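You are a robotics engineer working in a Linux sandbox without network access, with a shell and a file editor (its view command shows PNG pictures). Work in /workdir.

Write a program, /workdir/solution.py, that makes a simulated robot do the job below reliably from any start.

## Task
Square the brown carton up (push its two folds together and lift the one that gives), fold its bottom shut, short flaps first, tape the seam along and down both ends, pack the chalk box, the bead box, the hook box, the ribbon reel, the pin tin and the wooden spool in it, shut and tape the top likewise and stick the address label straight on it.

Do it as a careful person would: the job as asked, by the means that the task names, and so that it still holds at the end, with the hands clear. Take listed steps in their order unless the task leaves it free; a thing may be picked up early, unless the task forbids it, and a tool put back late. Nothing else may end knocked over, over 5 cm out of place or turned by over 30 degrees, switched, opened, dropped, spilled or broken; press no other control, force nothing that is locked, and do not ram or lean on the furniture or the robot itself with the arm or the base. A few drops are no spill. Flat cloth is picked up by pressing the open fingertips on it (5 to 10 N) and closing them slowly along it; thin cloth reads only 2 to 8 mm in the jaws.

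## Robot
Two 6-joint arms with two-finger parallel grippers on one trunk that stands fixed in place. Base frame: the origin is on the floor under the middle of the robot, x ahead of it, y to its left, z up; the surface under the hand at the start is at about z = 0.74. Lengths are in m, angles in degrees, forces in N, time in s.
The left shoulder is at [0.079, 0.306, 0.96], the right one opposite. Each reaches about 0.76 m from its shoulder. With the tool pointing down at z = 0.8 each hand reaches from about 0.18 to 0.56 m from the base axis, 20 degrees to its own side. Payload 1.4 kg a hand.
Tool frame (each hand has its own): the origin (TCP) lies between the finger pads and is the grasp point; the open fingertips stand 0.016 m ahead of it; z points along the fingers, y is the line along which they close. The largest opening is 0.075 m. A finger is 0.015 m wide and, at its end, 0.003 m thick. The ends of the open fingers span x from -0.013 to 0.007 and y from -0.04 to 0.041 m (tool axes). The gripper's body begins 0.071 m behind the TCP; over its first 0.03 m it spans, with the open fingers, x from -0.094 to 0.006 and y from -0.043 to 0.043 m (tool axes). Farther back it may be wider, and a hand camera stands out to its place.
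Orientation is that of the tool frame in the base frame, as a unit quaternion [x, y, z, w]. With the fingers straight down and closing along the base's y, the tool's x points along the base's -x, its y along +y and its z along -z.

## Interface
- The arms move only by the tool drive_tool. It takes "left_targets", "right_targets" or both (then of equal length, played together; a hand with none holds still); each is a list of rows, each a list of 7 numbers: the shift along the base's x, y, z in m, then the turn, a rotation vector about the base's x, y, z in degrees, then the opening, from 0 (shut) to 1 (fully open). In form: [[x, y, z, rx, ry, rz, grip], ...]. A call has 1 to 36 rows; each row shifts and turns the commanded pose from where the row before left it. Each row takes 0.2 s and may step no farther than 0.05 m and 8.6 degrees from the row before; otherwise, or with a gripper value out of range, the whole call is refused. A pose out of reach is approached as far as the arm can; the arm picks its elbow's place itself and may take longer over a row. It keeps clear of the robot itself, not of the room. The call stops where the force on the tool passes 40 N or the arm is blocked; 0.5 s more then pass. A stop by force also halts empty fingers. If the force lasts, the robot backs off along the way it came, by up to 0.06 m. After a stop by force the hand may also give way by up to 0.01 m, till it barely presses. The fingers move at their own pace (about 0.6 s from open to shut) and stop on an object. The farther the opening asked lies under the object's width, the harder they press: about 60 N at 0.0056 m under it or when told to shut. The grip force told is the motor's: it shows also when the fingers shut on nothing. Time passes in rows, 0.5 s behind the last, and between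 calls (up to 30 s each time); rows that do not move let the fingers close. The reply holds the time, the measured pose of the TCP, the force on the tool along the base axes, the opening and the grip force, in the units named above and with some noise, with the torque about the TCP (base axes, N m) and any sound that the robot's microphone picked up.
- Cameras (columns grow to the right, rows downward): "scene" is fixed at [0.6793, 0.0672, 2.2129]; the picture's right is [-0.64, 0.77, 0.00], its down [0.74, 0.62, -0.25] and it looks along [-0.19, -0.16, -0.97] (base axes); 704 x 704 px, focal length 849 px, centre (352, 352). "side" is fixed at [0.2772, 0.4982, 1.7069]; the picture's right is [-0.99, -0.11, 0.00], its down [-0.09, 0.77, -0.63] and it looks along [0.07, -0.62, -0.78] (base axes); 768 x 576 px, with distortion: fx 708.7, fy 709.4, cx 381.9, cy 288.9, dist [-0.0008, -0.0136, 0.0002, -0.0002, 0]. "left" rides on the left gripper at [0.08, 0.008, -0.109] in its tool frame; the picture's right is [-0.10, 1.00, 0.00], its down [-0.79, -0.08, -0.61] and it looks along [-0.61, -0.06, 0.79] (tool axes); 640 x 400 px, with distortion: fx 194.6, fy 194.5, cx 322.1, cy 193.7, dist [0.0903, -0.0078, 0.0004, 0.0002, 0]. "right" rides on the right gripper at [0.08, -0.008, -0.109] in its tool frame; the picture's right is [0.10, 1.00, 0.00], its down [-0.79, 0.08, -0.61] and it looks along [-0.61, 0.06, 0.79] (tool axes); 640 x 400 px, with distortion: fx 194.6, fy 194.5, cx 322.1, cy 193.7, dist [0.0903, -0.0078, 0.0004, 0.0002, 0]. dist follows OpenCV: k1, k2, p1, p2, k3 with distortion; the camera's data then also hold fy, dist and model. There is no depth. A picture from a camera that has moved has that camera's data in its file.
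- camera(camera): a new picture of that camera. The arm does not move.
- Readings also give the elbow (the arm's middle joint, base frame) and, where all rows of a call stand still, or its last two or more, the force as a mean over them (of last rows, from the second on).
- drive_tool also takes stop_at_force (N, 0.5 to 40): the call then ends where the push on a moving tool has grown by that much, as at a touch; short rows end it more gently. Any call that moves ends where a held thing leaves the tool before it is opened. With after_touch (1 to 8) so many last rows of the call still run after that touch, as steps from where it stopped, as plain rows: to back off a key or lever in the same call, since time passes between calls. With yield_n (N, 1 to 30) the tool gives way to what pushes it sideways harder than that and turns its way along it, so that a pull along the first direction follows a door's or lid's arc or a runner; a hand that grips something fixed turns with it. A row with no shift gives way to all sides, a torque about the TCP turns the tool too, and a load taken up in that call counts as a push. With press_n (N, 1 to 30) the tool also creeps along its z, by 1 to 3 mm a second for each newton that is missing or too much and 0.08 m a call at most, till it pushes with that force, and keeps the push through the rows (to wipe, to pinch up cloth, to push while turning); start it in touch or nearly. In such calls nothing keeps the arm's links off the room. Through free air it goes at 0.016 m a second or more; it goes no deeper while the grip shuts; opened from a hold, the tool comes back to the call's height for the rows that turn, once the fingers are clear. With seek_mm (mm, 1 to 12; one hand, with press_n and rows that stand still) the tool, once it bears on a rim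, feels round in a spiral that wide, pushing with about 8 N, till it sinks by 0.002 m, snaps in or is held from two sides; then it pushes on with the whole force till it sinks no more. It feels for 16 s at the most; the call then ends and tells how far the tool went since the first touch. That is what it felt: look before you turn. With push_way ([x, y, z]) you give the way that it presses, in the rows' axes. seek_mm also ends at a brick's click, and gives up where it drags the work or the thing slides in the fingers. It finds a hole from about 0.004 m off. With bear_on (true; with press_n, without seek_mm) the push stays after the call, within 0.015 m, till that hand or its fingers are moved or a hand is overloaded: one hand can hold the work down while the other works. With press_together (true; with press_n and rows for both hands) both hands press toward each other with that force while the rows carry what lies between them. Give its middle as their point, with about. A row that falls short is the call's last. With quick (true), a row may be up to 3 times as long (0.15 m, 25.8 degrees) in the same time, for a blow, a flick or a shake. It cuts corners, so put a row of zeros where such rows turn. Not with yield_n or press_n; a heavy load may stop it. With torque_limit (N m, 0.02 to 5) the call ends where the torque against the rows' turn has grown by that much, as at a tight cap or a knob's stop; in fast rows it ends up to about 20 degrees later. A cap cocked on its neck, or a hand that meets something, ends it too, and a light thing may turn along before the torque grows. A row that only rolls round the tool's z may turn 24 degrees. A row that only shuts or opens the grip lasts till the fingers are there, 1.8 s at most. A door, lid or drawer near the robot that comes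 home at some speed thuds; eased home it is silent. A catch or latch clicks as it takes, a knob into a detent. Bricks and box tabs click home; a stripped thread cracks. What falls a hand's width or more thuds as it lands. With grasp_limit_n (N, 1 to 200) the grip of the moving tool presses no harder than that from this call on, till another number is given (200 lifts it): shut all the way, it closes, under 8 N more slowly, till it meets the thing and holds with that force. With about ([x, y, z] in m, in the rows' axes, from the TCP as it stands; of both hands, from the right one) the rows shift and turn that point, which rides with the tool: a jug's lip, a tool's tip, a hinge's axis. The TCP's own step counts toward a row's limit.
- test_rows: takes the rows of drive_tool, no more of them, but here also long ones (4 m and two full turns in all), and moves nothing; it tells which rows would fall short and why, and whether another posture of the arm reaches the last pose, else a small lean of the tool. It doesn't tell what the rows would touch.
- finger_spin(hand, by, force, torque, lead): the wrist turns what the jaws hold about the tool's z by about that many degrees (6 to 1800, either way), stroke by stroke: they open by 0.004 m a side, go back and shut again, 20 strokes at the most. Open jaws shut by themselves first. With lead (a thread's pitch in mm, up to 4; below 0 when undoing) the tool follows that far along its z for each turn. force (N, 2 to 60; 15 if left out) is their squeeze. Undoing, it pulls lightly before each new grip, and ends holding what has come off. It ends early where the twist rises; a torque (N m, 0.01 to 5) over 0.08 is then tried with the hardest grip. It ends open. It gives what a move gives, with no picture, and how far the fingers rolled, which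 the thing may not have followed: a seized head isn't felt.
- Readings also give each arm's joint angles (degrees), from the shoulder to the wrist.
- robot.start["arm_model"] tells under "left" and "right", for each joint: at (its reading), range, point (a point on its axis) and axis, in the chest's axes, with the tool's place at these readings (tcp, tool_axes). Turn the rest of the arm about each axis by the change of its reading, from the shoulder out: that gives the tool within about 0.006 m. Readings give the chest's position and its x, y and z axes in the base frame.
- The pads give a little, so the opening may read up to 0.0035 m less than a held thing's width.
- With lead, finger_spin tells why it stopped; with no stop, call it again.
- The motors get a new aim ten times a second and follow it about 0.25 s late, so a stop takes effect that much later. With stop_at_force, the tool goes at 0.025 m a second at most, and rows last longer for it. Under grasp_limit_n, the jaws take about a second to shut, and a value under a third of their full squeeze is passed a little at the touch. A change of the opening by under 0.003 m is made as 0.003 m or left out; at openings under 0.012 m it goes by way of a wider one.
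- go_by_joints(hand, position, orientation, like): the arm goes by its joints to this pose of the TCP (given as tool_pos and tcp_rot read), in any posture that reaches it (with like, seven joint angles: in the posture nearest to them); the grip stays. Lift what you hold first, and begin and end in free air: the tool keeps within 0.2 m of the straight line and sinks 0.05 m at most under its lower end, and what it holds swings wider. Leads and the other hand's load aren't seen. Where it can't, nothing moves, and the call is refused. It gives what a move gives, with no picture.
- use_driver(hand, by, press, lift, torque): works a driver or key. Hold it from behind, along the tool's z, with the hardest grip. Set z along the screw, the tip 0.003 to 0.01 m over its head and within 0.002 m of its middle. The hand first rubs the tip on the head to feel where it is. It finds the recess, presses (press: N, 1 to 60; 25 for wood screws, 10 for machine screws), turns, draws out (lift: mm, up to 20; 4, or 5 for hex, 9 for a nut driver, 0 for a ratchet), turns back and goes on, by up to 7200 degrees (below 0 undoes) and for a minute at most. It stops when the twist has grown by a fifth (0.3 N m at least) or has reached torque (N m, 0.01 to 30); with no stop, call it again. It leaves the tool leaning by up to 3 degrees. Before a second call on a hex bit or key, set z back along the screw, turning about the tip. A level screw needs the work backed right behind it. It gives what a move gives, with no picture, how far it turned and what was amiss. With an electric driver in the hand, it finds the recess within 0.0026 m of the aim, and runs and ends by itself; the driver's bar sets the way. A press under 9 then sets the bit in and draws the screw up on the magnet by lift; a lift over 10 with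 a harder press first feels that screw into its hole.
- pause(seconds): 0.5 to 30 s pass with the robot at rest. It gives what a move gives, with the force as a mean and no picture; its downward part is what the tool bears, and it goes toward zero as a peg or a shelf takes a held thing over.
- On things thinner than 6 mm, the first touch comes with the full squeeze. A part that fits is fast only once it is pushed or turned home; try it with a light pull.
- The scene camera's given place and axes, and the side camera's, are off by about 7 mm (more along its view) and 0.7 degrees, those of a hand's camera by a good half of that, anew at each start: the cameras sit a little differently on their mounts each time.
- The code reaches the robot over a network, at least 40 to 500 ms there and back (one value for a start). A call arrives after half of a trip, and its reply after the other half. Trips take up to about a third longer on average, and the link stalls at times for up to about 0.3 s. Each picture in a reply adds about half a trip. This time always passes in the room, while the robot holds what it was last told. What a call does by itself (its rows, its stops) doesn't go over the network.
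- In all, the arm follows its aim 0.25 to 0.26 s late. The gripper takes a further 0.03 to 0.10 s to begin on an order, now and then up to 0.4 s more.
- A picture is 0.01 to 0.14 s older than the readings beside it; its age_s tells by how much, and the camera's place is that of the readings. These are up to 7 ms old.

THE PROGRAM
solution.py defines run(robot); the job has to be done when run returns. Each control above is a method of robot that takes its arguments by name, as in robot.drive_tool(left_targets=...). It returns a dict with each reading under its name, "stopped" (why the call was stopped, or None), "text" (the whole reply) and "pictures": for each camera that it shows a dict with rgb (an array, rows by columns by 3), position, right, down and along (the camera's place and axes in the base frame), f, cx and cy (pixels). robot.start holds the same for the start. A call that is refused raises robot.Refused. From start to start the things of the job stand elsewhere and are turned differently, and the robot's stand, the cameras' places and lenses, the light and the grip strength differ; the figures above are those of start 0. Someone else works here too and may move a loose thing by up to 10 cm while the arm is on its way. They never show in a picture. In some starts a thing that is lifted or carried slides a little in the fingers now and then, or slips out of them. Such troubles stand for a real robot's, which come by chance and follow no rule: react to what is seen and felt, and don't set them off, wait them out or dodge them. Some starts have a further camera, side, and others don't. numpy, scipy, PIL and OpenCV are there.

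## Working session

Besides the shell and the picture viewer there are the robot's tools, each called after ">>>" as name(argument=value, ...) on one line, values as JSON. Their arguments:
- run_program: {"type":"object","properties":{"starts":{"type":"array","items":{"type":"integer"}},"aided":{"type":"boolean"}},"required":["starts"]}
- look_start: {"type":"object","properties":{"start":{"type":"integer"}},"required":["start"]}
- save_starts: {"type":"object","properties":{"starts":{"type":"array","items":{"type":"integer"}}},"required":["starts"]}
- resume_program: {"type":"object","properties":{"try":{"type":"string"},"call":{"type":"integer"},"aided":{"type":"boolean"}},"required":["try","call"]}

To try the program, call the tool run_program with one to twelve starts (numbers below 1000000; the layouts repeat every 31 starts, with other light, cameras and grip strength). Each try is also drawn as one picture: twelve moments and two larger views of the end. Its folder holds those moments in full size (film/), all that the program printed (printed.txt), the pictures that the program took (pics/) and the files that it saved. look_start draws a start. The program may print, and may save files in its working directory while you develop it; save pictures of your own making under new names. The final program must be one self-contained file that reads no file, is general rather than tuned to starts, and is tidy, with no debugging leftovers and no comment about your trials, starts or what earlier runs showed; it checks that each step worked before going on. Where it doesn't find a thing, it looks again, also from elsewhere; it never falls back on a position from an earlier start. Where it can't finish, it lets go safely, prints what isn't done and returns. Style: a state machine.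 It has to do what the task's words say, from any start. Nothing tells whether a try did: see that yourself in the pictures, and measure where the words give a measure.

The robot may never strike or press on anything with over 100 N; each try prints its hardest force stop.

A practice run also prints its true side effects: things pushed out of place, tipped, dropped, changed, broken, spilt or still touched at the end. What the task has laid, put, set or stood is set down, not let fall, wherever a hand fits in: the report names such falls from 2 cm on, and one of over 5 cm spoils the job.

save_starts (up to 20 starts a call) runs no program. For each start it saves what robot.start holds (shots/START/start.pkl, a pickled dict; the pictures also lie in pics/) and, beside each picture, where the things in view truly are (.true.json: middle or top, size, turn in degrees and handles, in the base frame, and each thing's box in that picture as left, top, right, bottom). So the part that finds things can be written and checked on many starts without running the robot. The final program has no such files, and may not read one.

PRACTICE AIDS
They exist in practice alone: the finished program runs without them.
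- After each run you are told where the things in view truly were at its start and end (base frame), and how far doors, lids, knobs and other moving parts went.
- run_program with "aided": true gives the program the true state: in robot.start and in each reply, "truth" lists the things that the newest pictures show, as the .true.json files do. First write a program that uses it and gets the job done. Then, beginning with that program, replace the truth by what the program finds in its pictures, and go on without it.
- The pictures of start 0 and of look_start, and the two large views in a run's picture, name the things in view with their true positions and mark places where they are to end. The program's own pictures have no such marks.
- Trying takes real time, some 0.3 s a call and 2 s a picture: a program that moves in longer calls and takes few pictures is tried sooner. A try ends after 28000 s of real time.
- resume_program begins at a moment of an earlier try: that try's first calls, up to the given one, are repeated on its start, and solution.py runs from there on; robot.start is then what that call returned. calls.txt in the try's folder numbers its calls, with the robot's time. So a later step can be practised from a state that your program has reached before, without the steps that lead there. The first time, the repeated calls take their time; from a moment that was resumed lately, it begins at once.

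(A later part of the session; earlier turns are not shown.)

```bash
cd /workdir; cat src/find.py src/room.py src/harness.py
```

```text
from calib import *


# ---------------------------------------------------------------- finding things by their tops

GREY, WHITE, PRINTED, DARK = (-0.08, 0, 0), (0.3, 0, 0), (0.2, 0, 0), (-0.8, -0.05, 0)
BLUE, PURPLE, ORANGE, GREEN = (-0.2, -0.77, 0), (-0.32, -0.11, -0.45), (-0.2, 0.95, 0.13), (-0.3, -0.35, 0.28)
RED, WOOD, BROWN = (-0.45, 0.8, -0.5), (-0.1, 0.46, 0.04), (-0.37, 0.59, 0.06)


def tone(colours):
    return np.tanh(np.asarray(colours, np.float32) * np.float32((1.3, 1.2, 2.0)))


class Stencil:
    """What the top of a thing looks like.

    A part is its middle, its radius or half sizes and its colour; later parts cover earlier ones.
    The table is expected in a border round them. The look repeats after the period, in degrees.
    A top with a slope rises along its x."""

    def __init__(self, height, period, border, *parts, slope=0):
        self.height, self.period, self.border, self.parts, self.slope = height, period, border, parts, slope
        self.radius = max(np.linalg.norm(np.abs(p) + h) if np.ndim(h) else np.linalg.norm(p) + h for p, h, _ in parts)

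    def outside(self, xy):
        """For each part, how far outside of it the points lie."""
        return [(np.abs(xy - p) - h).max(axis=-1) if np.ndim(h) else np.linalg.norm(xy - p, axis=-1) - h
                for p, h, _ in self.parts]

    def paint(self, xy, cell, eye):
        """Tones and weights at points of the level plane as seen from the eye. The thing's sides have no weight."""
        eye, points = eye @ ry(-self.slope), xy @ ry(-self.slope)[:2]
        xy = (eye + (points - eye) * eye[2] / (eye[2] - points[..., 2:]))[..., :2]
        foot = eye[:2] * self.height / max(eye[2], 0.05)
        outside = self.outside(xy)
        tones = np.broadcast_to(tone(GREY), xy.shape[:2] + (3,))
        for d, (_, _, colour) in zip(outside, self.parts):
            share = ramp(-d, -cell, cell)[..., None]
            tones = tones * (1 - share) + tone(colour) * share
        d = np.min(outside, axis=0)
        sides = np.min([self.outside(xy - s * foot) for s in (0.25, 0.5, 0.75, 1)], axis=(0, 1))
        weights = np.maximum(ramp(-d, -cell, 0), 0.5 * ramp(self.border - d, 0, cell) * ramp(sides, -cell, 0))
        return tones.astype(np.float32), (weights / weights.sum()).astype(np.float32)


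def box_top(size, colour):
    half = vec(*size[:2]) / 2
    return Stencil(size[2], 180, 0.01, ((0, 0), half, colour), ((0, 0), half * (0.86, 0.55), PRINTED))


def round_top(height, *rings):
    return Stencil(height, 0, 0.01, *[((0, 0), r, colour) for r, colour in rings])


ITEMS = {'chalk box': (0.056, 0.044, 0.024), 'bead box': (0.05, 0.036, 0.034), 'hook box': (0.058, 0.038, 0.02),
         'ribbon reel': (0.052, 0.052, 0.028), 'pin tin': (0.046, 0.046, 0.026), 'wooden spool': (0.036, 0.036, 0.041)}
STENCILS = {
    'chalk box': box_top(ITEMS['chalk box'], BLUE),
    'bead box': box_top(ITEMS['bead box'], PURPLE),
    'hook box': box_top(ITEMS['hook box'], ORANGE),
    'ribbon reel': round_top(0.028, (0.026, WHITE), (0.0145, GREEN), (0.0045, DARK)),
    'pin tin': round_top(0.026, (0.023, WHITE), (0.0195, RED)),
    'wooden spool': round_top(0.041, (0.018, WOOD), (0.004, DARK)),
    'label': Stencil(0.075, 360, 0.008, ((0, 0.029), (0.058, 0.054), DARK), ((0, 0), (0.038, 0.057), WHITE),
                     ((0, -0.034), (0.026, 0.01), GREY)),
    'tape gun': Stencil(0.057, 360, 0.012, ((0.01, 0), (0.063, 0.0105), RED), ((0.128, 0.026), 0.053, ORANGE),
                        ((0.128, 0.026), 0.037, RED), ((0.232, -0.035), 0.013, DARK)),
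    'rod block': Stencil(0.028, 180, 0.02, ((0, 0), (0.115, 0.025), BROWN)),
    'sheet': Stencil(0.003, 360, 0.02, ((0.05, 0), (0.05, 0.205), PRINTED), ((0.052, 0.1), (0.026, 0.038), BROWN),
                     ((0.047, -0.1), (0.036, 0.05), BROWN), ((0.03, -0.1), (0.018, 0.027), PRINTED), slope=58),
    'flat carton': Stencil(0.008, 180, 0.025, ((0, 0), (0.185, 0.125), BROWN))}


class Sighting:
    """Where a thing's top was seen, how it is turned and how well it matched (up to 1)."""

    def __init__(self, score, place, yaw):
        self.score, self.place, self.yaw = score, place, yaw
        self.T = frame(place, rz(yaw))


def match(view, stencil, centre, reach, yaws, cell, taken=()):
    """The best match of a stencil in the level plane through the centre, within a reach along x and y.

    Places within the taken blocks don't count."""
    m = math.ceil((stencil.radius + stencil.border) / cell)
    nx, ny = (np.ceil(np.broadcast_to(reach, 2) / cell).astype(int) + m)
    xy = cell * np.stack(np.mgrid[-nx:nx + 1, -ny:ny + 1], axis=-1)
    P = centre + np.dstack([xy, 0 * xy[..., 0]])
    coarse = P[1::3, 1::3].reshape(-1, 3)
    shown, free = (cv2.resize(mask.reshape(P[1::3, 1::3, 0].shape).astype(np.float32), P.shape[1::-1])
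                   for mask in (view.shows(coarse), distances(coarse, taken) > 0))
    seen = tone(view.read(cv2.merge([view.light, view.warm, view.green]), view.pixels(P))) * shown[..., None]
    planes, ignored = [*cv2.split(seen), (seen * seen).sum(axis=2)], np.float32((0.97, 0.75, 0.75))
    best, places, free = Sighting(-1.0, centre, 0.0), P[m:-m, m:-m], free[m:-m, m:-m]
    for yaw in yaws:
        R = rz(yaw)
        tones, weights = stencil.paint(xy[nx - m:nx + m + 1, ny - m:ny + m + 1] @ R[:2, :2], cell, (view.T[:3, 3] - centre) @ R)
        pattern = (tones - ignored * (tones * weights[..., None]).sum(axis=(0, 1))) * weights[..., None]
        sums = np.dstack([cv2.matchTemplate(plane, weights, cv2.TM_CCORR) for plane in planes])
        own, power = (pattern * tones).sum(), np.maximum(sums[..., 3] - sums[..., :3] ** 2 @ ignored, 0)
        score = free * cv2.matchTemplate(seen, pattern, cv2.TM_CCORR) / np.sqrt(own * (power + 0.1 * own))
        i, j = np.unravel_index(score.argmax(), score.shape)
        if score[i, j] > best.score:
            best = Sighting(float(score[i, j]), places[i, j], float(yaw))
    return best


def search(view, name, centre, reach, yaw=0.0, swing=180.0, taken=(), floor=TABLE):
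    """Looks for a thing that stands on a level floor, first coarsely and then finely."""
    stencil = STENCILS[name]
    centre, swing = vec(centre[0], centre[1], floor + stencil.height), min(swing, stencil.period / 2)
    cell = float(np.clip(stencil.radius / 16, 0.002, 0.005))
    step = min(15.0, math.degrees(4 * cell / stencil.radius))
    rough = match(view, stencil, centre, reach, yaw + np.arange(-swing, swing + 0.1, step), cell, taken)
    turns = np.linspace(-0.7 * step, 0.7 * step, 11) if stencil.period else [0.0]
    return match(view, stencil, rough.place, 3 * cell, rough.yaw + np.array(turns), cell / 2.5)
from find import *


# ---------------------------------------------------------------- the room

class Room:
    """What has been seen on the bench, and the blocks that the arms have to keep clear of.

    The bench's frame has its origin at the table's front edge, where the side wall meets it."""

    LANDMARKS = {'tape gun': frame((0.122, 0.133, 0), rz(8)), 'rod block': frame((0.257, 0.983, 0))}

    def __init__(self):
        self.seen = {}
        self.bench = None

    def anchor(self):
        """Places the bench by the landmarks that were seen."""
        names = [n for n in self.LANDMARKS if n in self.seen]
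        seen, known = [self.seen[n].T for n in names], [self.LANDMARKS[n] for n in names]
        yaw = azimuth(seen[-1][:3, 0]) - azimuth(known[-1][:3, 0])
        spans = [(poses[-1] - poses[0])[:2, 3] for poses in (seen, known)]
        agree = len(names) == 2 and abs(np.linalg.norm(spans[0]) - np.linalg.norm(spans[1])) < 0.025
        if agree and abs(azimuth(spans[0]) - azimuth(spans[1]) - yaw) < 6:
            yaw = azimuth(spans[0]) - azimuth(spans[1])
        self.bench = frame(seen[-1][:3, 3] - rz(yaw) @ known[-1][:3, 3], rz(yaw))
        self.bench[2, 3] = TABLE

    def shapes(self, name):
        T = frame((*self.seen[name].place[:2], TABLE), rz(self.seen[name].yaw))
        if name == 'sheet':
            return [Block(T @ frame(R=ry(-58)) @ frame((0.146, 0, -0.03)), (0.15, 0.21, 0.033))]
        if name in ITEMS and not STENCILS[name].period:
            size = vec(*ITEMS[name]) * (1, 0.414, 1)
            return [standing(T[:3, 3], yaw, size) for yaw in (0, 45, 90, 135)]
        parts = {'tape gun': [((0.01, 0), (0.13, 0.022, 0.056)), ((0.128, 0.026), (0.1, 0.1, 0.058)),
                              ((0.21, -0.015), (0.075, 0.07, 0.058))],
                 'label': [((0, 0.027), (0.12, 0.118, 0.075)), ((0, -0.03), (0.076, 0.054, 0.075))]}
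        return [standing(apply(T, (*p, 0)), self.seen[name].yaw, size) for p, size in parts.get(name) or [((0, 0), ITEMS[name])]]

    def blocks(self, *without):
        if self.bench is None:
            return [standing(p, 0, size) for p, size in (((0.6, 0), (0.85, 2, 0.1)), ((0.5, -0.81), (2, 0.5, 2)),
                                                         ((0.9, 0), (0.5, 2, 0.27)), ((0.8, 0.6), (0.55, 0.95, 0.24)))]
        fixtures = [((0.0, -0.25), (3.0, 0.5, 2.0)), ((0.94, 0.5), (0.5, 3.0, 2.0)),
                    ((0.257, 0.983), (0.24, 0.052, 0.03)), ((0.24, 0.983), (0.18, 0.012, 0.105)),
                    ((0.347, 0.983), (0.045, 0.035, 0.23)), ((0.067, 1.27), (0.03, 0.6, 0.035)),
                    ((0.25, 1.4), (0.22, 0.7, 0.12)), ((0.58, 1.3), (0.25, 0.54, 0.27))]
        blocks = [standing(apply(self.bench, (*p, 0)), azimuth(self.bench[:3, 0]), size) for p, size in fixtures]
        return blocks + [b for name in self.seen if name not in (*without, 'rod block') for b in self.shapes(name)]

    def inland(self, P):
        """How far behind the table's front edge the points lie at the least."""
        return apply(inv(self.bench), P)[..., 0].min()
"""dev harness: counts calls, checkpoints, logs fits against the truth"""
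import sys,pickle,time,traceback,builtins,os,resource
sys.path.insert(0,'/workdir/src')
import job as J, vision, find
from job import *
np.set_printoptions(suppress=True,linewidth=200)
class Spy:
    def __init__(s,robot,n=0): s.r=robot; s.n=n; s.start=robot.start; s.Refused=robot.Refused; s.truth={}; s.fresh={}; s.t=0; s.pics=0
    def __getattr__(s,k):
        if k.startswith('__') or k=='r': raise AttributeError(k)
        def call(**kw):
            r=getattr(s.r,k)(**kw); s.n+=1; s.t=r.get('time_s',s.t)
            if k=='camera':
                s.pics+=1; new={t['name'].replace('brown carton','C'):t for t in r.get('truth') or []}; s.truth.update(new); s.fresh.update(new); s.lastpic=(s.pics,kw['camera'])
                r['pictures'][kw['camera']]['id']=s.pics
            else:
                s.fresh={}; f=sys._getframe(1); w=[]
                while f and len(w)<12: w.append('%s:%d'%(f.f_code.co_name,f.f_lineno)) if 'job' in f.f_code.co_filename else None; f=f.f_back
                extra=[l for l in r['text'].split('\n') if not l.startswith(('left_','right_','time','chest')) and 'joints allow' not in l]
                open('log.txt','a').write('%d t%.0f %s %s %s\n'%(s.n,s.t,'<'.join(w[:2]),' '.join('%s%d %s F%s w%.4f'%(h[0].upper(),len(kw[h+'_targets']),r[h+'_tool_pos'],r[h+'_force'],r[h+'_grip_width']) for h in HANDS if h+'_targets' in kw),' '.join(extra)[:200]))
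            return r
        return call
    def __reduce__(s): return (int,())
def short(k): return k[2:].replace(' flap','').replace(' bottom','B').replace(' top','T').replace('front','f').replace('back','b').replace('left','l').replace('right','r')
def told(spy,C=None):
    t=spy.fresh; o=[]
    if 'C' in t:
        c=t['C']; o.append('%s y%s t%s'%(np.round((C.T[:3,3]+(WIDTH*C.g+BOARD/2*C.f if C.sealed else -BOARD/2*C.f)-c['centre'])*1000).astype(int) if C else c['centre'],c.get('yaw'),c.get('tilt')))
    w=[x['now'] if 'back' not in k else 180-x['now'] for k,x in t.items() if 'wall' in k and 'now' in x]
    if w: o.append('sk%.0f'%w[0])
    o+=['%s%.0f'%(short(k),x['now']) for k,x in sorted(t.items()) if 'flap' in k and abs(x['now'])>0.9]
    return ' '.join(o)
def main(robot,resume=None,state=None,stop=None):
    if resume:
        run,n=resume.split('/'); import glob
        job,name=pickle.load(open(glob.glob(f'/workdir/runs/{run}*/state_{n}.pkl')[0],'rb')); spy=Spy(robot,int(n)); job.arms.robot=job.eyes.robot=spy
    else: spy=Spy(robot); job=Job(spy); name='survey'
    builtins.SPY=spy
    class Done(BaseException): pass
    def check(job,st):
        pickle.dump((job,st.__name__),open('state_%d.pkl'%spy.n,'wb')); print('==',st.__name__,'call',spy.n,'t%.0f'%spy.t,'cpu%.0f'%time.process_time())
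        if stop and stop(job,st.__name__): raise Done
    builtins.CHECKPOINT=check
    def peek(job,cam='scene'):
        spy.camera(camera=cam); g=spy.fresh.get('red tape gun'); x=''
        if g and job.hold is not None:
            G=job.arms.pose('right')@inv(job.hold); x='gun err(uvw) %s y%s t%s | est y%.0f t%.0f'%(np.round((apply(inv(G),g['centre'])-(.0937,.0165,0))*1000).astype(int),g.get('yaw'),g.get('tilt'),azimuth(G[:3,0]),math.degrees(math.acos(G[2,2])))
        print('  peek@%d'%spy.n,told(spy,job.carton),x)
    builtins.PEEK=peek
    vi=View.__init__
    def vinit(s,p): vi(s,p); s.id=p.get('id')
    View.__init__=vinit
    fi=Fit.__init__
    def finit(s,shape,spread,views,*a):
        fi(s,shape,spread,views,*a); C=s.shape
        pickle.dump((spy.n,shape,spread,[(v.id,v.T,v.hidden,v.spread,v.pivot) for v in views],C,s.moves,dict(spy.fresh)),open('fits.pkl','ab'))
        if spread[0]>1e-5: print('  fit@%d %s (%.3f %.3f %.0f) sk%.0f %s sup%.2f n%d |'%(spy.n,''.join(v.camera[0] for v in views),*C.middle[:2],C.yaw,C.skew,' '.join('%s%.0f'%kv for kv in C.flaps.items() if abs(kv[1])>0.9),s.support,s.found),told(spy,C))
    Fit.__init__=finit
    import job1
    cal=job1.calibrate
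    def cal2(S,m): r=cal(S,m); print('  cal',np.round(r[2]).astype(int),np.round(twist(r[1],m),3)); return r
    job1.calibrate=cal2
    se=find.search
    def search2(view,name,*a,**k):
        S=se(view,name,*a,**k); t=spy.truth.get({'label':'address label','tape gun':'red tape gun'}.get(name,name))
        e=t and np.round((S.place-(vec(*t['centre'])+(rz(t['yaw'])@vec(-.0937,-.0165,0) if name=='tape gun' else 0)))[:2]*1000).astype(int)
        pickle.dump((spy.n,name,a,k,(view.id,view.T,view.hidden,view.spread,view.pivot),S,t),open('finds.pkl','ab'))
        if S.score<0.7 and name!='rod block' or view.camera!='scene' or (t and np.abs(e).max()>5 and name!='rod block'): print('  see@%d'%spy.n,name,view.camera,'%.2f'%S.score,e,t and STENCILS[name].period and round(wrap(S.yaw-t['yaw'],STENCILS[name].period)))
        return S
    for m in list(sys.modules.values()):
        if getattr(m,'search',None) is se: m.search=search2
    try: job.run(getattr(job,state or name) if not callable(state) else type(job.run)(state,job))
    except Done: pass
    except Exception:
        print(''.join(traceback.format_exc().splitlines(True)[-7:]))
    for c in ('scene','left','right'): spy.camera(camera=c)
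    print('END call',spy.n,'t%.0f'%spy.t,'cpu%.0f'%time.process_time(),'mem%d'%(resource.getrusage(0).ru_maxrss/1024),told(spy))
```

```bash
cd /workdir; cat v/p3.py v/rooms.py; cat src/vision.py
```

```text
from rooms import *
from plan import *
def fmt(m,C): return '%3d (%.2f %.2f %d)'%(m,*C.middle[:2],C.yaw)
OUT={}
for s in range(31):
    t=time.time(); R=room(s); B=R.blocks(); C=flat(s)
    ms,G=squaring_place(C,R,B)
    m1,P1=best_place(FOLDING_SPOTS,False,short_flap_margins,R,B)
    mr,o=plan_raising(G.but(skew=75),P1,B)
    m2,P2=best_place(SEALING_SPOTS,False,sealing_margins,R,B)
    mb,_=plan_bend(P1.but(L=85,R=85),'N',B,P2); t1=time.time()
    mg,Gr=gun_rest(R.seen['tape gun'],R,R.blocks('tape gun')+P2.blocks())
    OUT[s]=G,P1,P2,Gr
    print('%2d'%s,fmt(ms,G),'raise %d'%mr,o,fmt(m1,P1),'N%d'%mb,fmt(m2,P2),'gun %d'%mg,Gr[:2,3].round(2),round(azimuth(Gr[:3,0])),'%.0f %.0fs'%(t1-t,time.time()-t1))
pickle.dump(OUT,open('/workdir/v/p3.pkl','wb'))
import sys,pickle,time; sys.path.insert(0,'/workdir/src'); sys.path.insert(0,'/workdir/v')
from room import *
from lay import things
from c1 import flat
np.set_printoptions(precision=3,suppress=True,linewidth=200)
OUT=pickle.load(open('/workdir/v/d5.pkl','rb'))
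def room(s):
    R=Room(); T=things(s)
    for n,S in OUT[s].items():
        t=T.get('address label' if n=='label' else n)
        if t and n!='rod block': R.seen[n]=Sighting(1,vec(*t['centre'][:2],t['foot_top_z'][1]),t['yaw'])
        elif S.score>{'tape gun':0.8,'rod block':0.45,'sheet':0.5}.get(n,9): R.seen[n]=S
    R.anchor()
    if 'tape gun' not in R.seen: G=R.bench@R.LANDMARKS['tape gun']; R.seen['tape gun']=Sighting(1,G[:3,3]+0.057*UP,azimuth(G[:3,0]))
    return R
if __name__=='__main__':
    for s in range(31): R=room(s); print(s,R.bench[:2,3],round(azimuth(R.bench[:3,0])),len(R.seen),end=' | ')
    T=frame((0.4,-0.2,0.9),pointing(10,60)); B=R.blocks(); t=time.time()
    for i in range(1000): comfort({'right':T},0,B)
    print(time.time()-t,len(B),pointing(20,50,30)-axes(heading(20,50),heading(110))@rz(30))
from carton import *


# ---------------------------------------------------------------- pictures

def ramp(x, low, high):
    return np.clip((x - low) / (high - low), 0.0, 1.0)


class View:
    """A picture, its camera's lens and pose, and its colours with the cast taken out."""

    def __init__(self, picture):
        R = axes(picture['along'], picture['down'])
        self.T = frame(picture['position'], R)
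        self.focal = vec(picture['f'], picture.get('fy', picture['f']))
        self.centre = vec(picture['cx'], picture['cy']) - 0.5
        self.dist = np.array(picture.get('dist', np.zeros(5)), float)
        self.size = vec(*picture['rgb'].shape[1::-1])
        self.log = np.log(cv2.GaussianBlur(picture['rgb'].astype(np.float32), (0, 0), 0.7) + 8)
        r, g, b = cv2.split(self.log)
        self.light, warm, green = (r + g + b) / 3, r - b, g - (r + b) / 2
        plain = (self.light > np.median(self.light) - 0.2) & (np.abs(warm - 0.12) < 0.33) & (np.abs(green) < 0.12)
        if plain.sum() < 500:
            self.warm, self.green, self.level = warm - 0.1, green, 5.0
        else:
            self.warm, self.green = warm - np.percentile(warm[plain], 30), green - np.median(green[plain])
            self.level = float(np.median(self.light[plain]))
        self.light = self.light - self.level
        self.hidden = np.zeros((0, 4))
        self.spread = np.full(6, 1e-6)
        self.pivot = self.T[:3, 3]

    def pixels(self, P, T=None):
        d = apply(inv(self.T if T is None else T), P)
        z = np.maximum(d[..., 2], 1e-3)
        x, y = d[..., 0] / z, d[..., 1] / z
        k1, k2, p1, p2, k3 = self.dist
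        r2 = np.minimum(x * x + y * y, 5.0)
        f = 1 + r2 * (k1 + r2 * (k2 + r2 * k3))
        uv = np.stack([x * f + 2 * p1 * x * y + p2 * (r2 + 2 * x * x), y * f + p1 * (r2 + 2 * y * y) + 2 * p2 * x * y], -1)
        return uv * self.focal + self.centre

    def rays(self, uv):
        xy = cv2.undistortPoints(((np.asarray(uv, float) - self.centre) / self.focal).reshape(-1, 1, 2), np.eye(3), self.dist)
        d = np.column_stack([xy[:, 0], np.ones(len(xy))]) @ self.T[:3, :3].T
        return d / np.linalg.norm(d, axis=1, keepdims=True)

    def shows(self, P, border=2):
        """Which of the points lie in the picture and not behind the robot."""
        uv = self.pixels(P)
        ok = ((uv > border) & (uv < self.size - 1 - border)).all(axis=-1)
        d, c = P - self.T[:3, 3], self.hidden[:, :3] - self.T[:3, 3]
        far = np.linalg.norm(d, axis=1, keepdims=True)
        along = d / far @ c.T
        behind = ((c * c).sum(axis=1) - along ** 2 < self.hidden[:, 3] ** 2) & (along > 0) & (along < far)
        return ok & ~behind.any(axis=1)

    @staticmethod
    def read(image, uv):
        uv = np.asarray(uv, np.float32)
        return cv2.remap(image, uv[..., 0], uv[..., 1], cv2.INTER_LINEAR, borderMode=cv2.BORDER_REPLICATE)

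    def brown(self):
        return (ramp(self.warm, 0.2, 0.42) * ramp(self.green, -0.12, -0.05)).astype(np.float32)

    def black(self):
        return (ramp(-self.light, 0.55, 0.85) * ramp(-self.warm, -0.45, -0.3)).astype(np.float32)


# ---------------------------------------------------------------- fitting a shape to the edges in pictures

def first_hits(origin, rays, blocks):
    """For each ray: how far the nearest block is, the normal of the face met and whether that is a board's rim."""
    R = np.array([b.T[:3, :3] for b in blocks])
    half = np.array([b.half for b in blocks])
    o = np.array([(origin - b.T[:3, 3]) @ b.T[:3, :3] for b in blocks])[:, None]
    d = rays @ R
    d = np.where(np.abs(d) < 1e-9, 1e-9, d)
    near, far = (-np.sign(d) * half[:, None] - o) / d, (np.sign(d) * half[:, None] - o) / d
    enter = near.max(axis=2)
    enter = np.where((enter < far.min(axis=2)) & (enter > 0), enter, 9.0)
    which, each = enter.argmin(axis=0), np.arange(len(rays))
    axis = near[which, each].argmax(axis=1)
    return enter[which, each], R[which, :, axis], (half[which, axis] > 0.005) & (half[which].min(axis=1) < 0.005)


FREE, STEP, RIM_EDGE, CREASE = range(4)


class Outline:
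    """Points on those edges of some blocks that a view should show, and the picture across each of them."""

    def __init__(self, view, blocks, step):
        eye, rows = view.T[:3, 3], []
        for i, block in enumerate(blocks):
            o = (eye - block.T[:3, 3]) @ block.T[:3, :3]
            for a in np.flatnonzero(block.half > 0.005):
                b, c = sorted({0, 1, 2} - {a}, key=lambda k: -block.half[k])
                for sb, sc in ((1, 1), (1, -1), (-1, 1), (-1, -1)):
                    faces = int(sb * o[b] > block.half[b]) + int(sc * o[c] > block.half[c])
                    if not faces:
                        continue
                    p, out = np.zeros((40, 3)), np.zeros(3)
                    p[:, a], p[:, b], p[:, c] = np.linspace(-0.92, 0.92, 40), sb, sc
                    out[b], out[c] = sb, sc if faces == 1 else -sc
                    p *= block.half
                    uv = view.pixels(apply(block.T, p))
                    walked = np.cumsum(np.linalg.norm(np.diff(uv, axis=0, prepend=uv[:1]), axis=1)) / step + 0.5
                    p = p[np.diff(np.floor(walked), prepend=0) > 0]
                    tail = [*block.T[:3, a], *(block.T[:3, :3] @ out), i, len(rows), faces]
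                    rows.append(np.column_stack([p, apply(block.T, p), np.tile(tail, (len(p), 1))]))
        rows = np.vstack(rows)
        rows = rows[view.shows(rows[:, 3:6], 4)]
        P, along, out = rows[:, 3:6], rows[:, 6:9], rows[:, 9:12]
        far = np.linalg.norm(P - eye, axis=1)
        ray = (P - eye) / far[:, None]
        aside = np.cross(ray, along)
        aside *= (np.sign((aside * out).sum(axis=1)) / (np.linalg.norm(aside, axis=1) + 1e-9))[:, None]
        pixel, wide = 1 / view.focal[0], np.maximum(0.008 / far, 2.5 / view.focal[0])[:, None]
        (_, face, _), (_, _, broad_rim), (inner, _, on_rim), (next_to, _, to_rim), (outer, _, _), (farther, next_face, _) = (
            first_hits(eye, ray + s * aside, blocks) for s in (-wide, -pixel, -0.1 * pixel, 0.1 * pixel, 1.8 * pixel, wide))
        drop = np.abs(((eye + farther[:, None] * (ray + wide * aside) - P) * face).sum(axis=1))
        in_line = np.abs((face * next_face).sum(axis=1)) > 0.9
        joined = (np.abs(next_to - far) < 0.002) & ~to_rim & ~on_rim
        beside, _, rim_beside = first_hits(eye, ray + pixel * aside, blocks)
        hinged = np.sum([distances(P, [block]) < 0.0045 for block in blocks], axis=0) > 1
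        kind = np.select([(rows[:, 14] == 1) & (outer > 8), in_line & joined & (farther < 8),
                          (rows[:, 14] == 2) & rim_beside & (beside < 8) & ~hinged, (farther < 8) & (~in_line | (drop > 0.02))],
                         [FREE, CREASE, RIM_EDGE, STEP], -1)
        grounded = P[:, 2] < TABLE + 0.002
        keep = (inner > far - 0.002) & (outer > far - 0.012) & (kind >= 0) & ~(broad_rim & (P[:, 2] < TABLE + 0.008))
        self.local, self.block, self.kind = rows[keep, :3], rows[keep, 12].astype(int), kind[keep]
        self.edge = rows[keep, 13].astype(int)
        self.uv = view.pixels(P[keep])
        tangent = view.pixels(P[keep] + 0.001 * along[keep]) - self.uv
        normal = tangent[:, ::-1] * (1, -1) / (np.linalg.norm(tangent, axis=1, keepdims=True) + 1e-9)
        self.normal = normal * np.sign(((view.pixels(P[keep] + 0.001 * aside[keep]) - self.uv) * normal).sum(axis=1))[:, None]
        self.slack = 0.5 + np.where((kind == STEP) | grounded, 0.002, 0.0006)[keep] * view.focal[0] / far[keep]

    def offsets(self, view, blocks, T):
        """How far each point moves outward in the picture with other blocks or another camera pose."""
        frames = np.array([b.T for b in blocks])[self.block]
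        P = np.einsum('nij,nj->ni', frames[:, :3, :3], self.local) + frames[:, :3, 3]
        return ((view.pixels(P, T) - self.uv) * self.normal).sum(axis=1)

    def scores(self, view, own, black, reach):
        """For each point and each offset up to the reach: how much the picture there looks like its edge."""
        uv = self.uv[:, None] + np.arange(-reach - 4, reach + 5)[None, :, None] * self.normal[:, None]
        beside = 1.5 * (self.normal[:, ::-1] * (1, -1))[:, None]
        log = sum(view.read(view.log, uv + s * beside) for s in (-1, 0, 1)) / 3 - view.level
        colour, light, like, dark = np.exp(log / 2), log.mean(axis=2), view.read(own, uv), view.read(black, uv)

        def at(profile, k):
            return profile[:, 4 + k:profile.shape[1] - 4 + k]

        change = [np.linalg.norm(at(colour, k + 1) - at(colour, k - 1), axis=2) for k in (-1, 0, 1)]
        sharp = (change[1] / (np.max(change, axis=0) + 1e-6)) ** 4 * ramp(change[1], 0.015, 0.09)
        dip = [at(light, k - 3) + at(light, k + 3) - 2 * at(light, k) for k in (-1, 0, 1)]
        lowest = ramp(dip[1] / (np.abs(dip).max(axis=0) + 1e-6), 0, 1) ** 4
        valley = lowest * ramp(np.minimum(at(light, -3), at(light, 3)) - at(light, 0), 0.015, 0.07)
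        outside, robot = np.minimum(at(like, 3), at(like, 4)), np.minimum(at(dark, 2), at(dark, 4))
        fits = np.choose(self.kind[:, None], [
            sharp * (1 - 0.85 * outside) * (1 - 0.8 * robot), 0.5 * sharp * (1 - 0.5 * robot),
            0.7 * sharp * ramp(at(light, -2) - at(light, 1), 0.05, 0.3), 0.7 * valley * at(like, 3)])
        return fits * np.maximum(at(like, -2), at(like, -4))


def edge_lines(score, place, most=4):
    """The best straight lines through the scores of one edge: (gain, offset at each point, weights)."""
    n, reach = len(score), score.shape[1] // 2
    wide = np.maximum(score, 0.85 * cv2.dilate(score.astype(np.float32), np.ones((1, 3))))
    slopes = np.arange(-min(reach, 3 * n), min(reach, 3 * n) + 1)
    columns = np.rint(slopes[:, None] * place).astype(int)[:, :, None] + np.arange(2 * reach + 1) + reach
    sums = np.pad(wide, ((0, 0), (reach, reach)))[np.arange(n)[None, :, None], columns].sum(axis=1).astype(np.float32)
    peaks = np.argwhere((sums >= cv2.dilate(sums, np.ones((7, 5)))) & (sums > max(1.2, 0.2 * n)))
    lines = []
    for i, j in sorted(peaks, key=lambda p: -sums[p[0], p[1]])[:most]:
        near = np.clip(columns[i, :, j, None] - reach + np.arange(-2, 3), 0, 2 * reach)
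        weight = score[np.arange(n)[:, None], near] * (0.2, 0.9, 1, 0.9, 0.2) + 1e-6
        lines.append((sums[i, j] - 0.15 * n, (near * weight).sum(axis=1) / weight.sum(axis=1) - reach, weight.max(axis=1)))
    return lines


def agreeing(edges, start):
    """Picks for each edge the line, if any, that agrees best with the other edges and the guess.

    All is in units of the guess's spread. Gives the change and its covariance."""
    score, x, P = np.zeros(1), start[None], np.eye(len(start))[None]
    for J, place, slack, lines in sorted(edges, key=lambda e: -e[3][0][0]):
        options = [(score, x, P)]
        for gain, offset, weight in lines:
            lever = place - np.average(place, weights=weight)
            fit = np.array([weight / weight.sum(), weight * lever / math.sqrt(weight.sum() * (weight * lever ** 2).sum())])
            fit *= math.sqrt(min(weight.sum(), 16) / 8) / slack
            H, z = fit @ J, fit @ offset
            PH = P @ H.T
            S = np.linalg.inv(H @ PH + np.eye(2))
            miss = z - x @ H.T
            cost = np.einsum('ni,nij,nj->n', miss, S, miss) - 0.3 * np.log(np.linalg.det(S))
            options.append((score + 1.5 * gain - cost / 2, x + np.einsum('nij,nj->ni', PH @ S, miss), P - PH @ S @ PH.transpose(0, 2, 1)))
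        score, x, P = (np.concatenate(part) for part in zip(*options))
        best = np.argsort(-score)[:40]
        score, x, P = score[best], x[best], P[best]
    return x[0], P[0]


class Fit:
    """A shape and the poses of some cameras, each moved within its spread till the edges match the pictures.

    shape, moves (of the cameras), spread (what is left of the shape's), support (the share of
    its free outline that was found) and found (how many points of the outline were) are the result."""

    def __init__(self, shape, spread, views, colour=View.brown):
        self.guess, self.views, self.n = shape, views, len(spread)
        self.scale = np.concatenate([spread] + [v.spread for v in views])
        self.maps = [(colour(v), v.black()) for v in views]
        x = np.zeros(len(self.scale))
        for share in (2.5, 1.2, 0.4, 0.0):
            edges = self.edges(x, share)
            change, P = agreeing(edges, -x)
            x = x + change
        self.edges(x, 0.0)
        self.shape, self.moves = self.unpack(x)
        self.spread = (np.sqrt(np.abs(np.diag(P))) * self.scale)[:self.n]
        self.strain, self.x, self.P = float(x @ x), x, P

    def unpack(self, x):
        x = x * self.scale
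        parts = x[self.n:].reshape(-1, 6)
        return self.guess.nudged(x[:self.n]), [shifted(about(v.pivot, spin(d[3:])), d[:3]) for v, d in zip(self.views, parts)]

    def edges(self, x, share):
        """For each edge in each view: how its points move with x, and the lines that it may lie on."""
        shape, moves = self.unpack(x)
        blocks = shape.blocks()
        steps = []
        for i, step in enumerate(0.01 * np.eye(len(x))):
            other_shape, other_moves = self.unpack(x + step)
            steps.append((other_shape.blocks() if i < self.n else blocks, other_moves))
        edges, seen, self.found = [], [0.0], 0.0
        for k, given in enumerate(self.views):
            view = copy.copy(given)
            view.T = moves[k] @ given.T
            view.hidden = np.column_stack([apply(moves[k], given.hidden[:, :3]), given.hidden[:, 3]])
            outline = Outline(view, blocks, 5.0)
            if len(outline.uv) < 3:
                continue
            J = np.column_stack([outline.offsets(view, b, m[k] @ given.T) for b, m in steps]) * 100
            reach = np.clip(share * np.linalg.norm(J, axis=1) + 2 * outline.slack + 1, 3, 50).astype(int)
            scores = outline.scores(view, *self.maps[k], reach.max())
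            close = np.abs(np.arange(-reach.max(), reach.max() + 1)) <= 1.5 * outline.slack[:, None] + 0.5
            seen += list((scores * close).max(axis=1)[outline.kind == FREE])
            self.found += (scores * close).max(axis=1).sum()
            for edge in np.unique(outline.edge):
                i = np.flatnonzero(outline.edge == edge)
                if len(i) < 3:
                    continue
                place = np.linalg.norm(outline.uv[i] - outline.uv[i[0]], axis=1)
                place, r = 2 * place / place.max() - 1, reach[i].max()
                lines = edge_lines(scores[i, reach.max() - r:reach.max() + r + 1], place)
                if lines:
                    edges.append((J[i], place, outline.slack[i].mean(), lines))
        self.support = float(np.mean(seen))
        return edges
```

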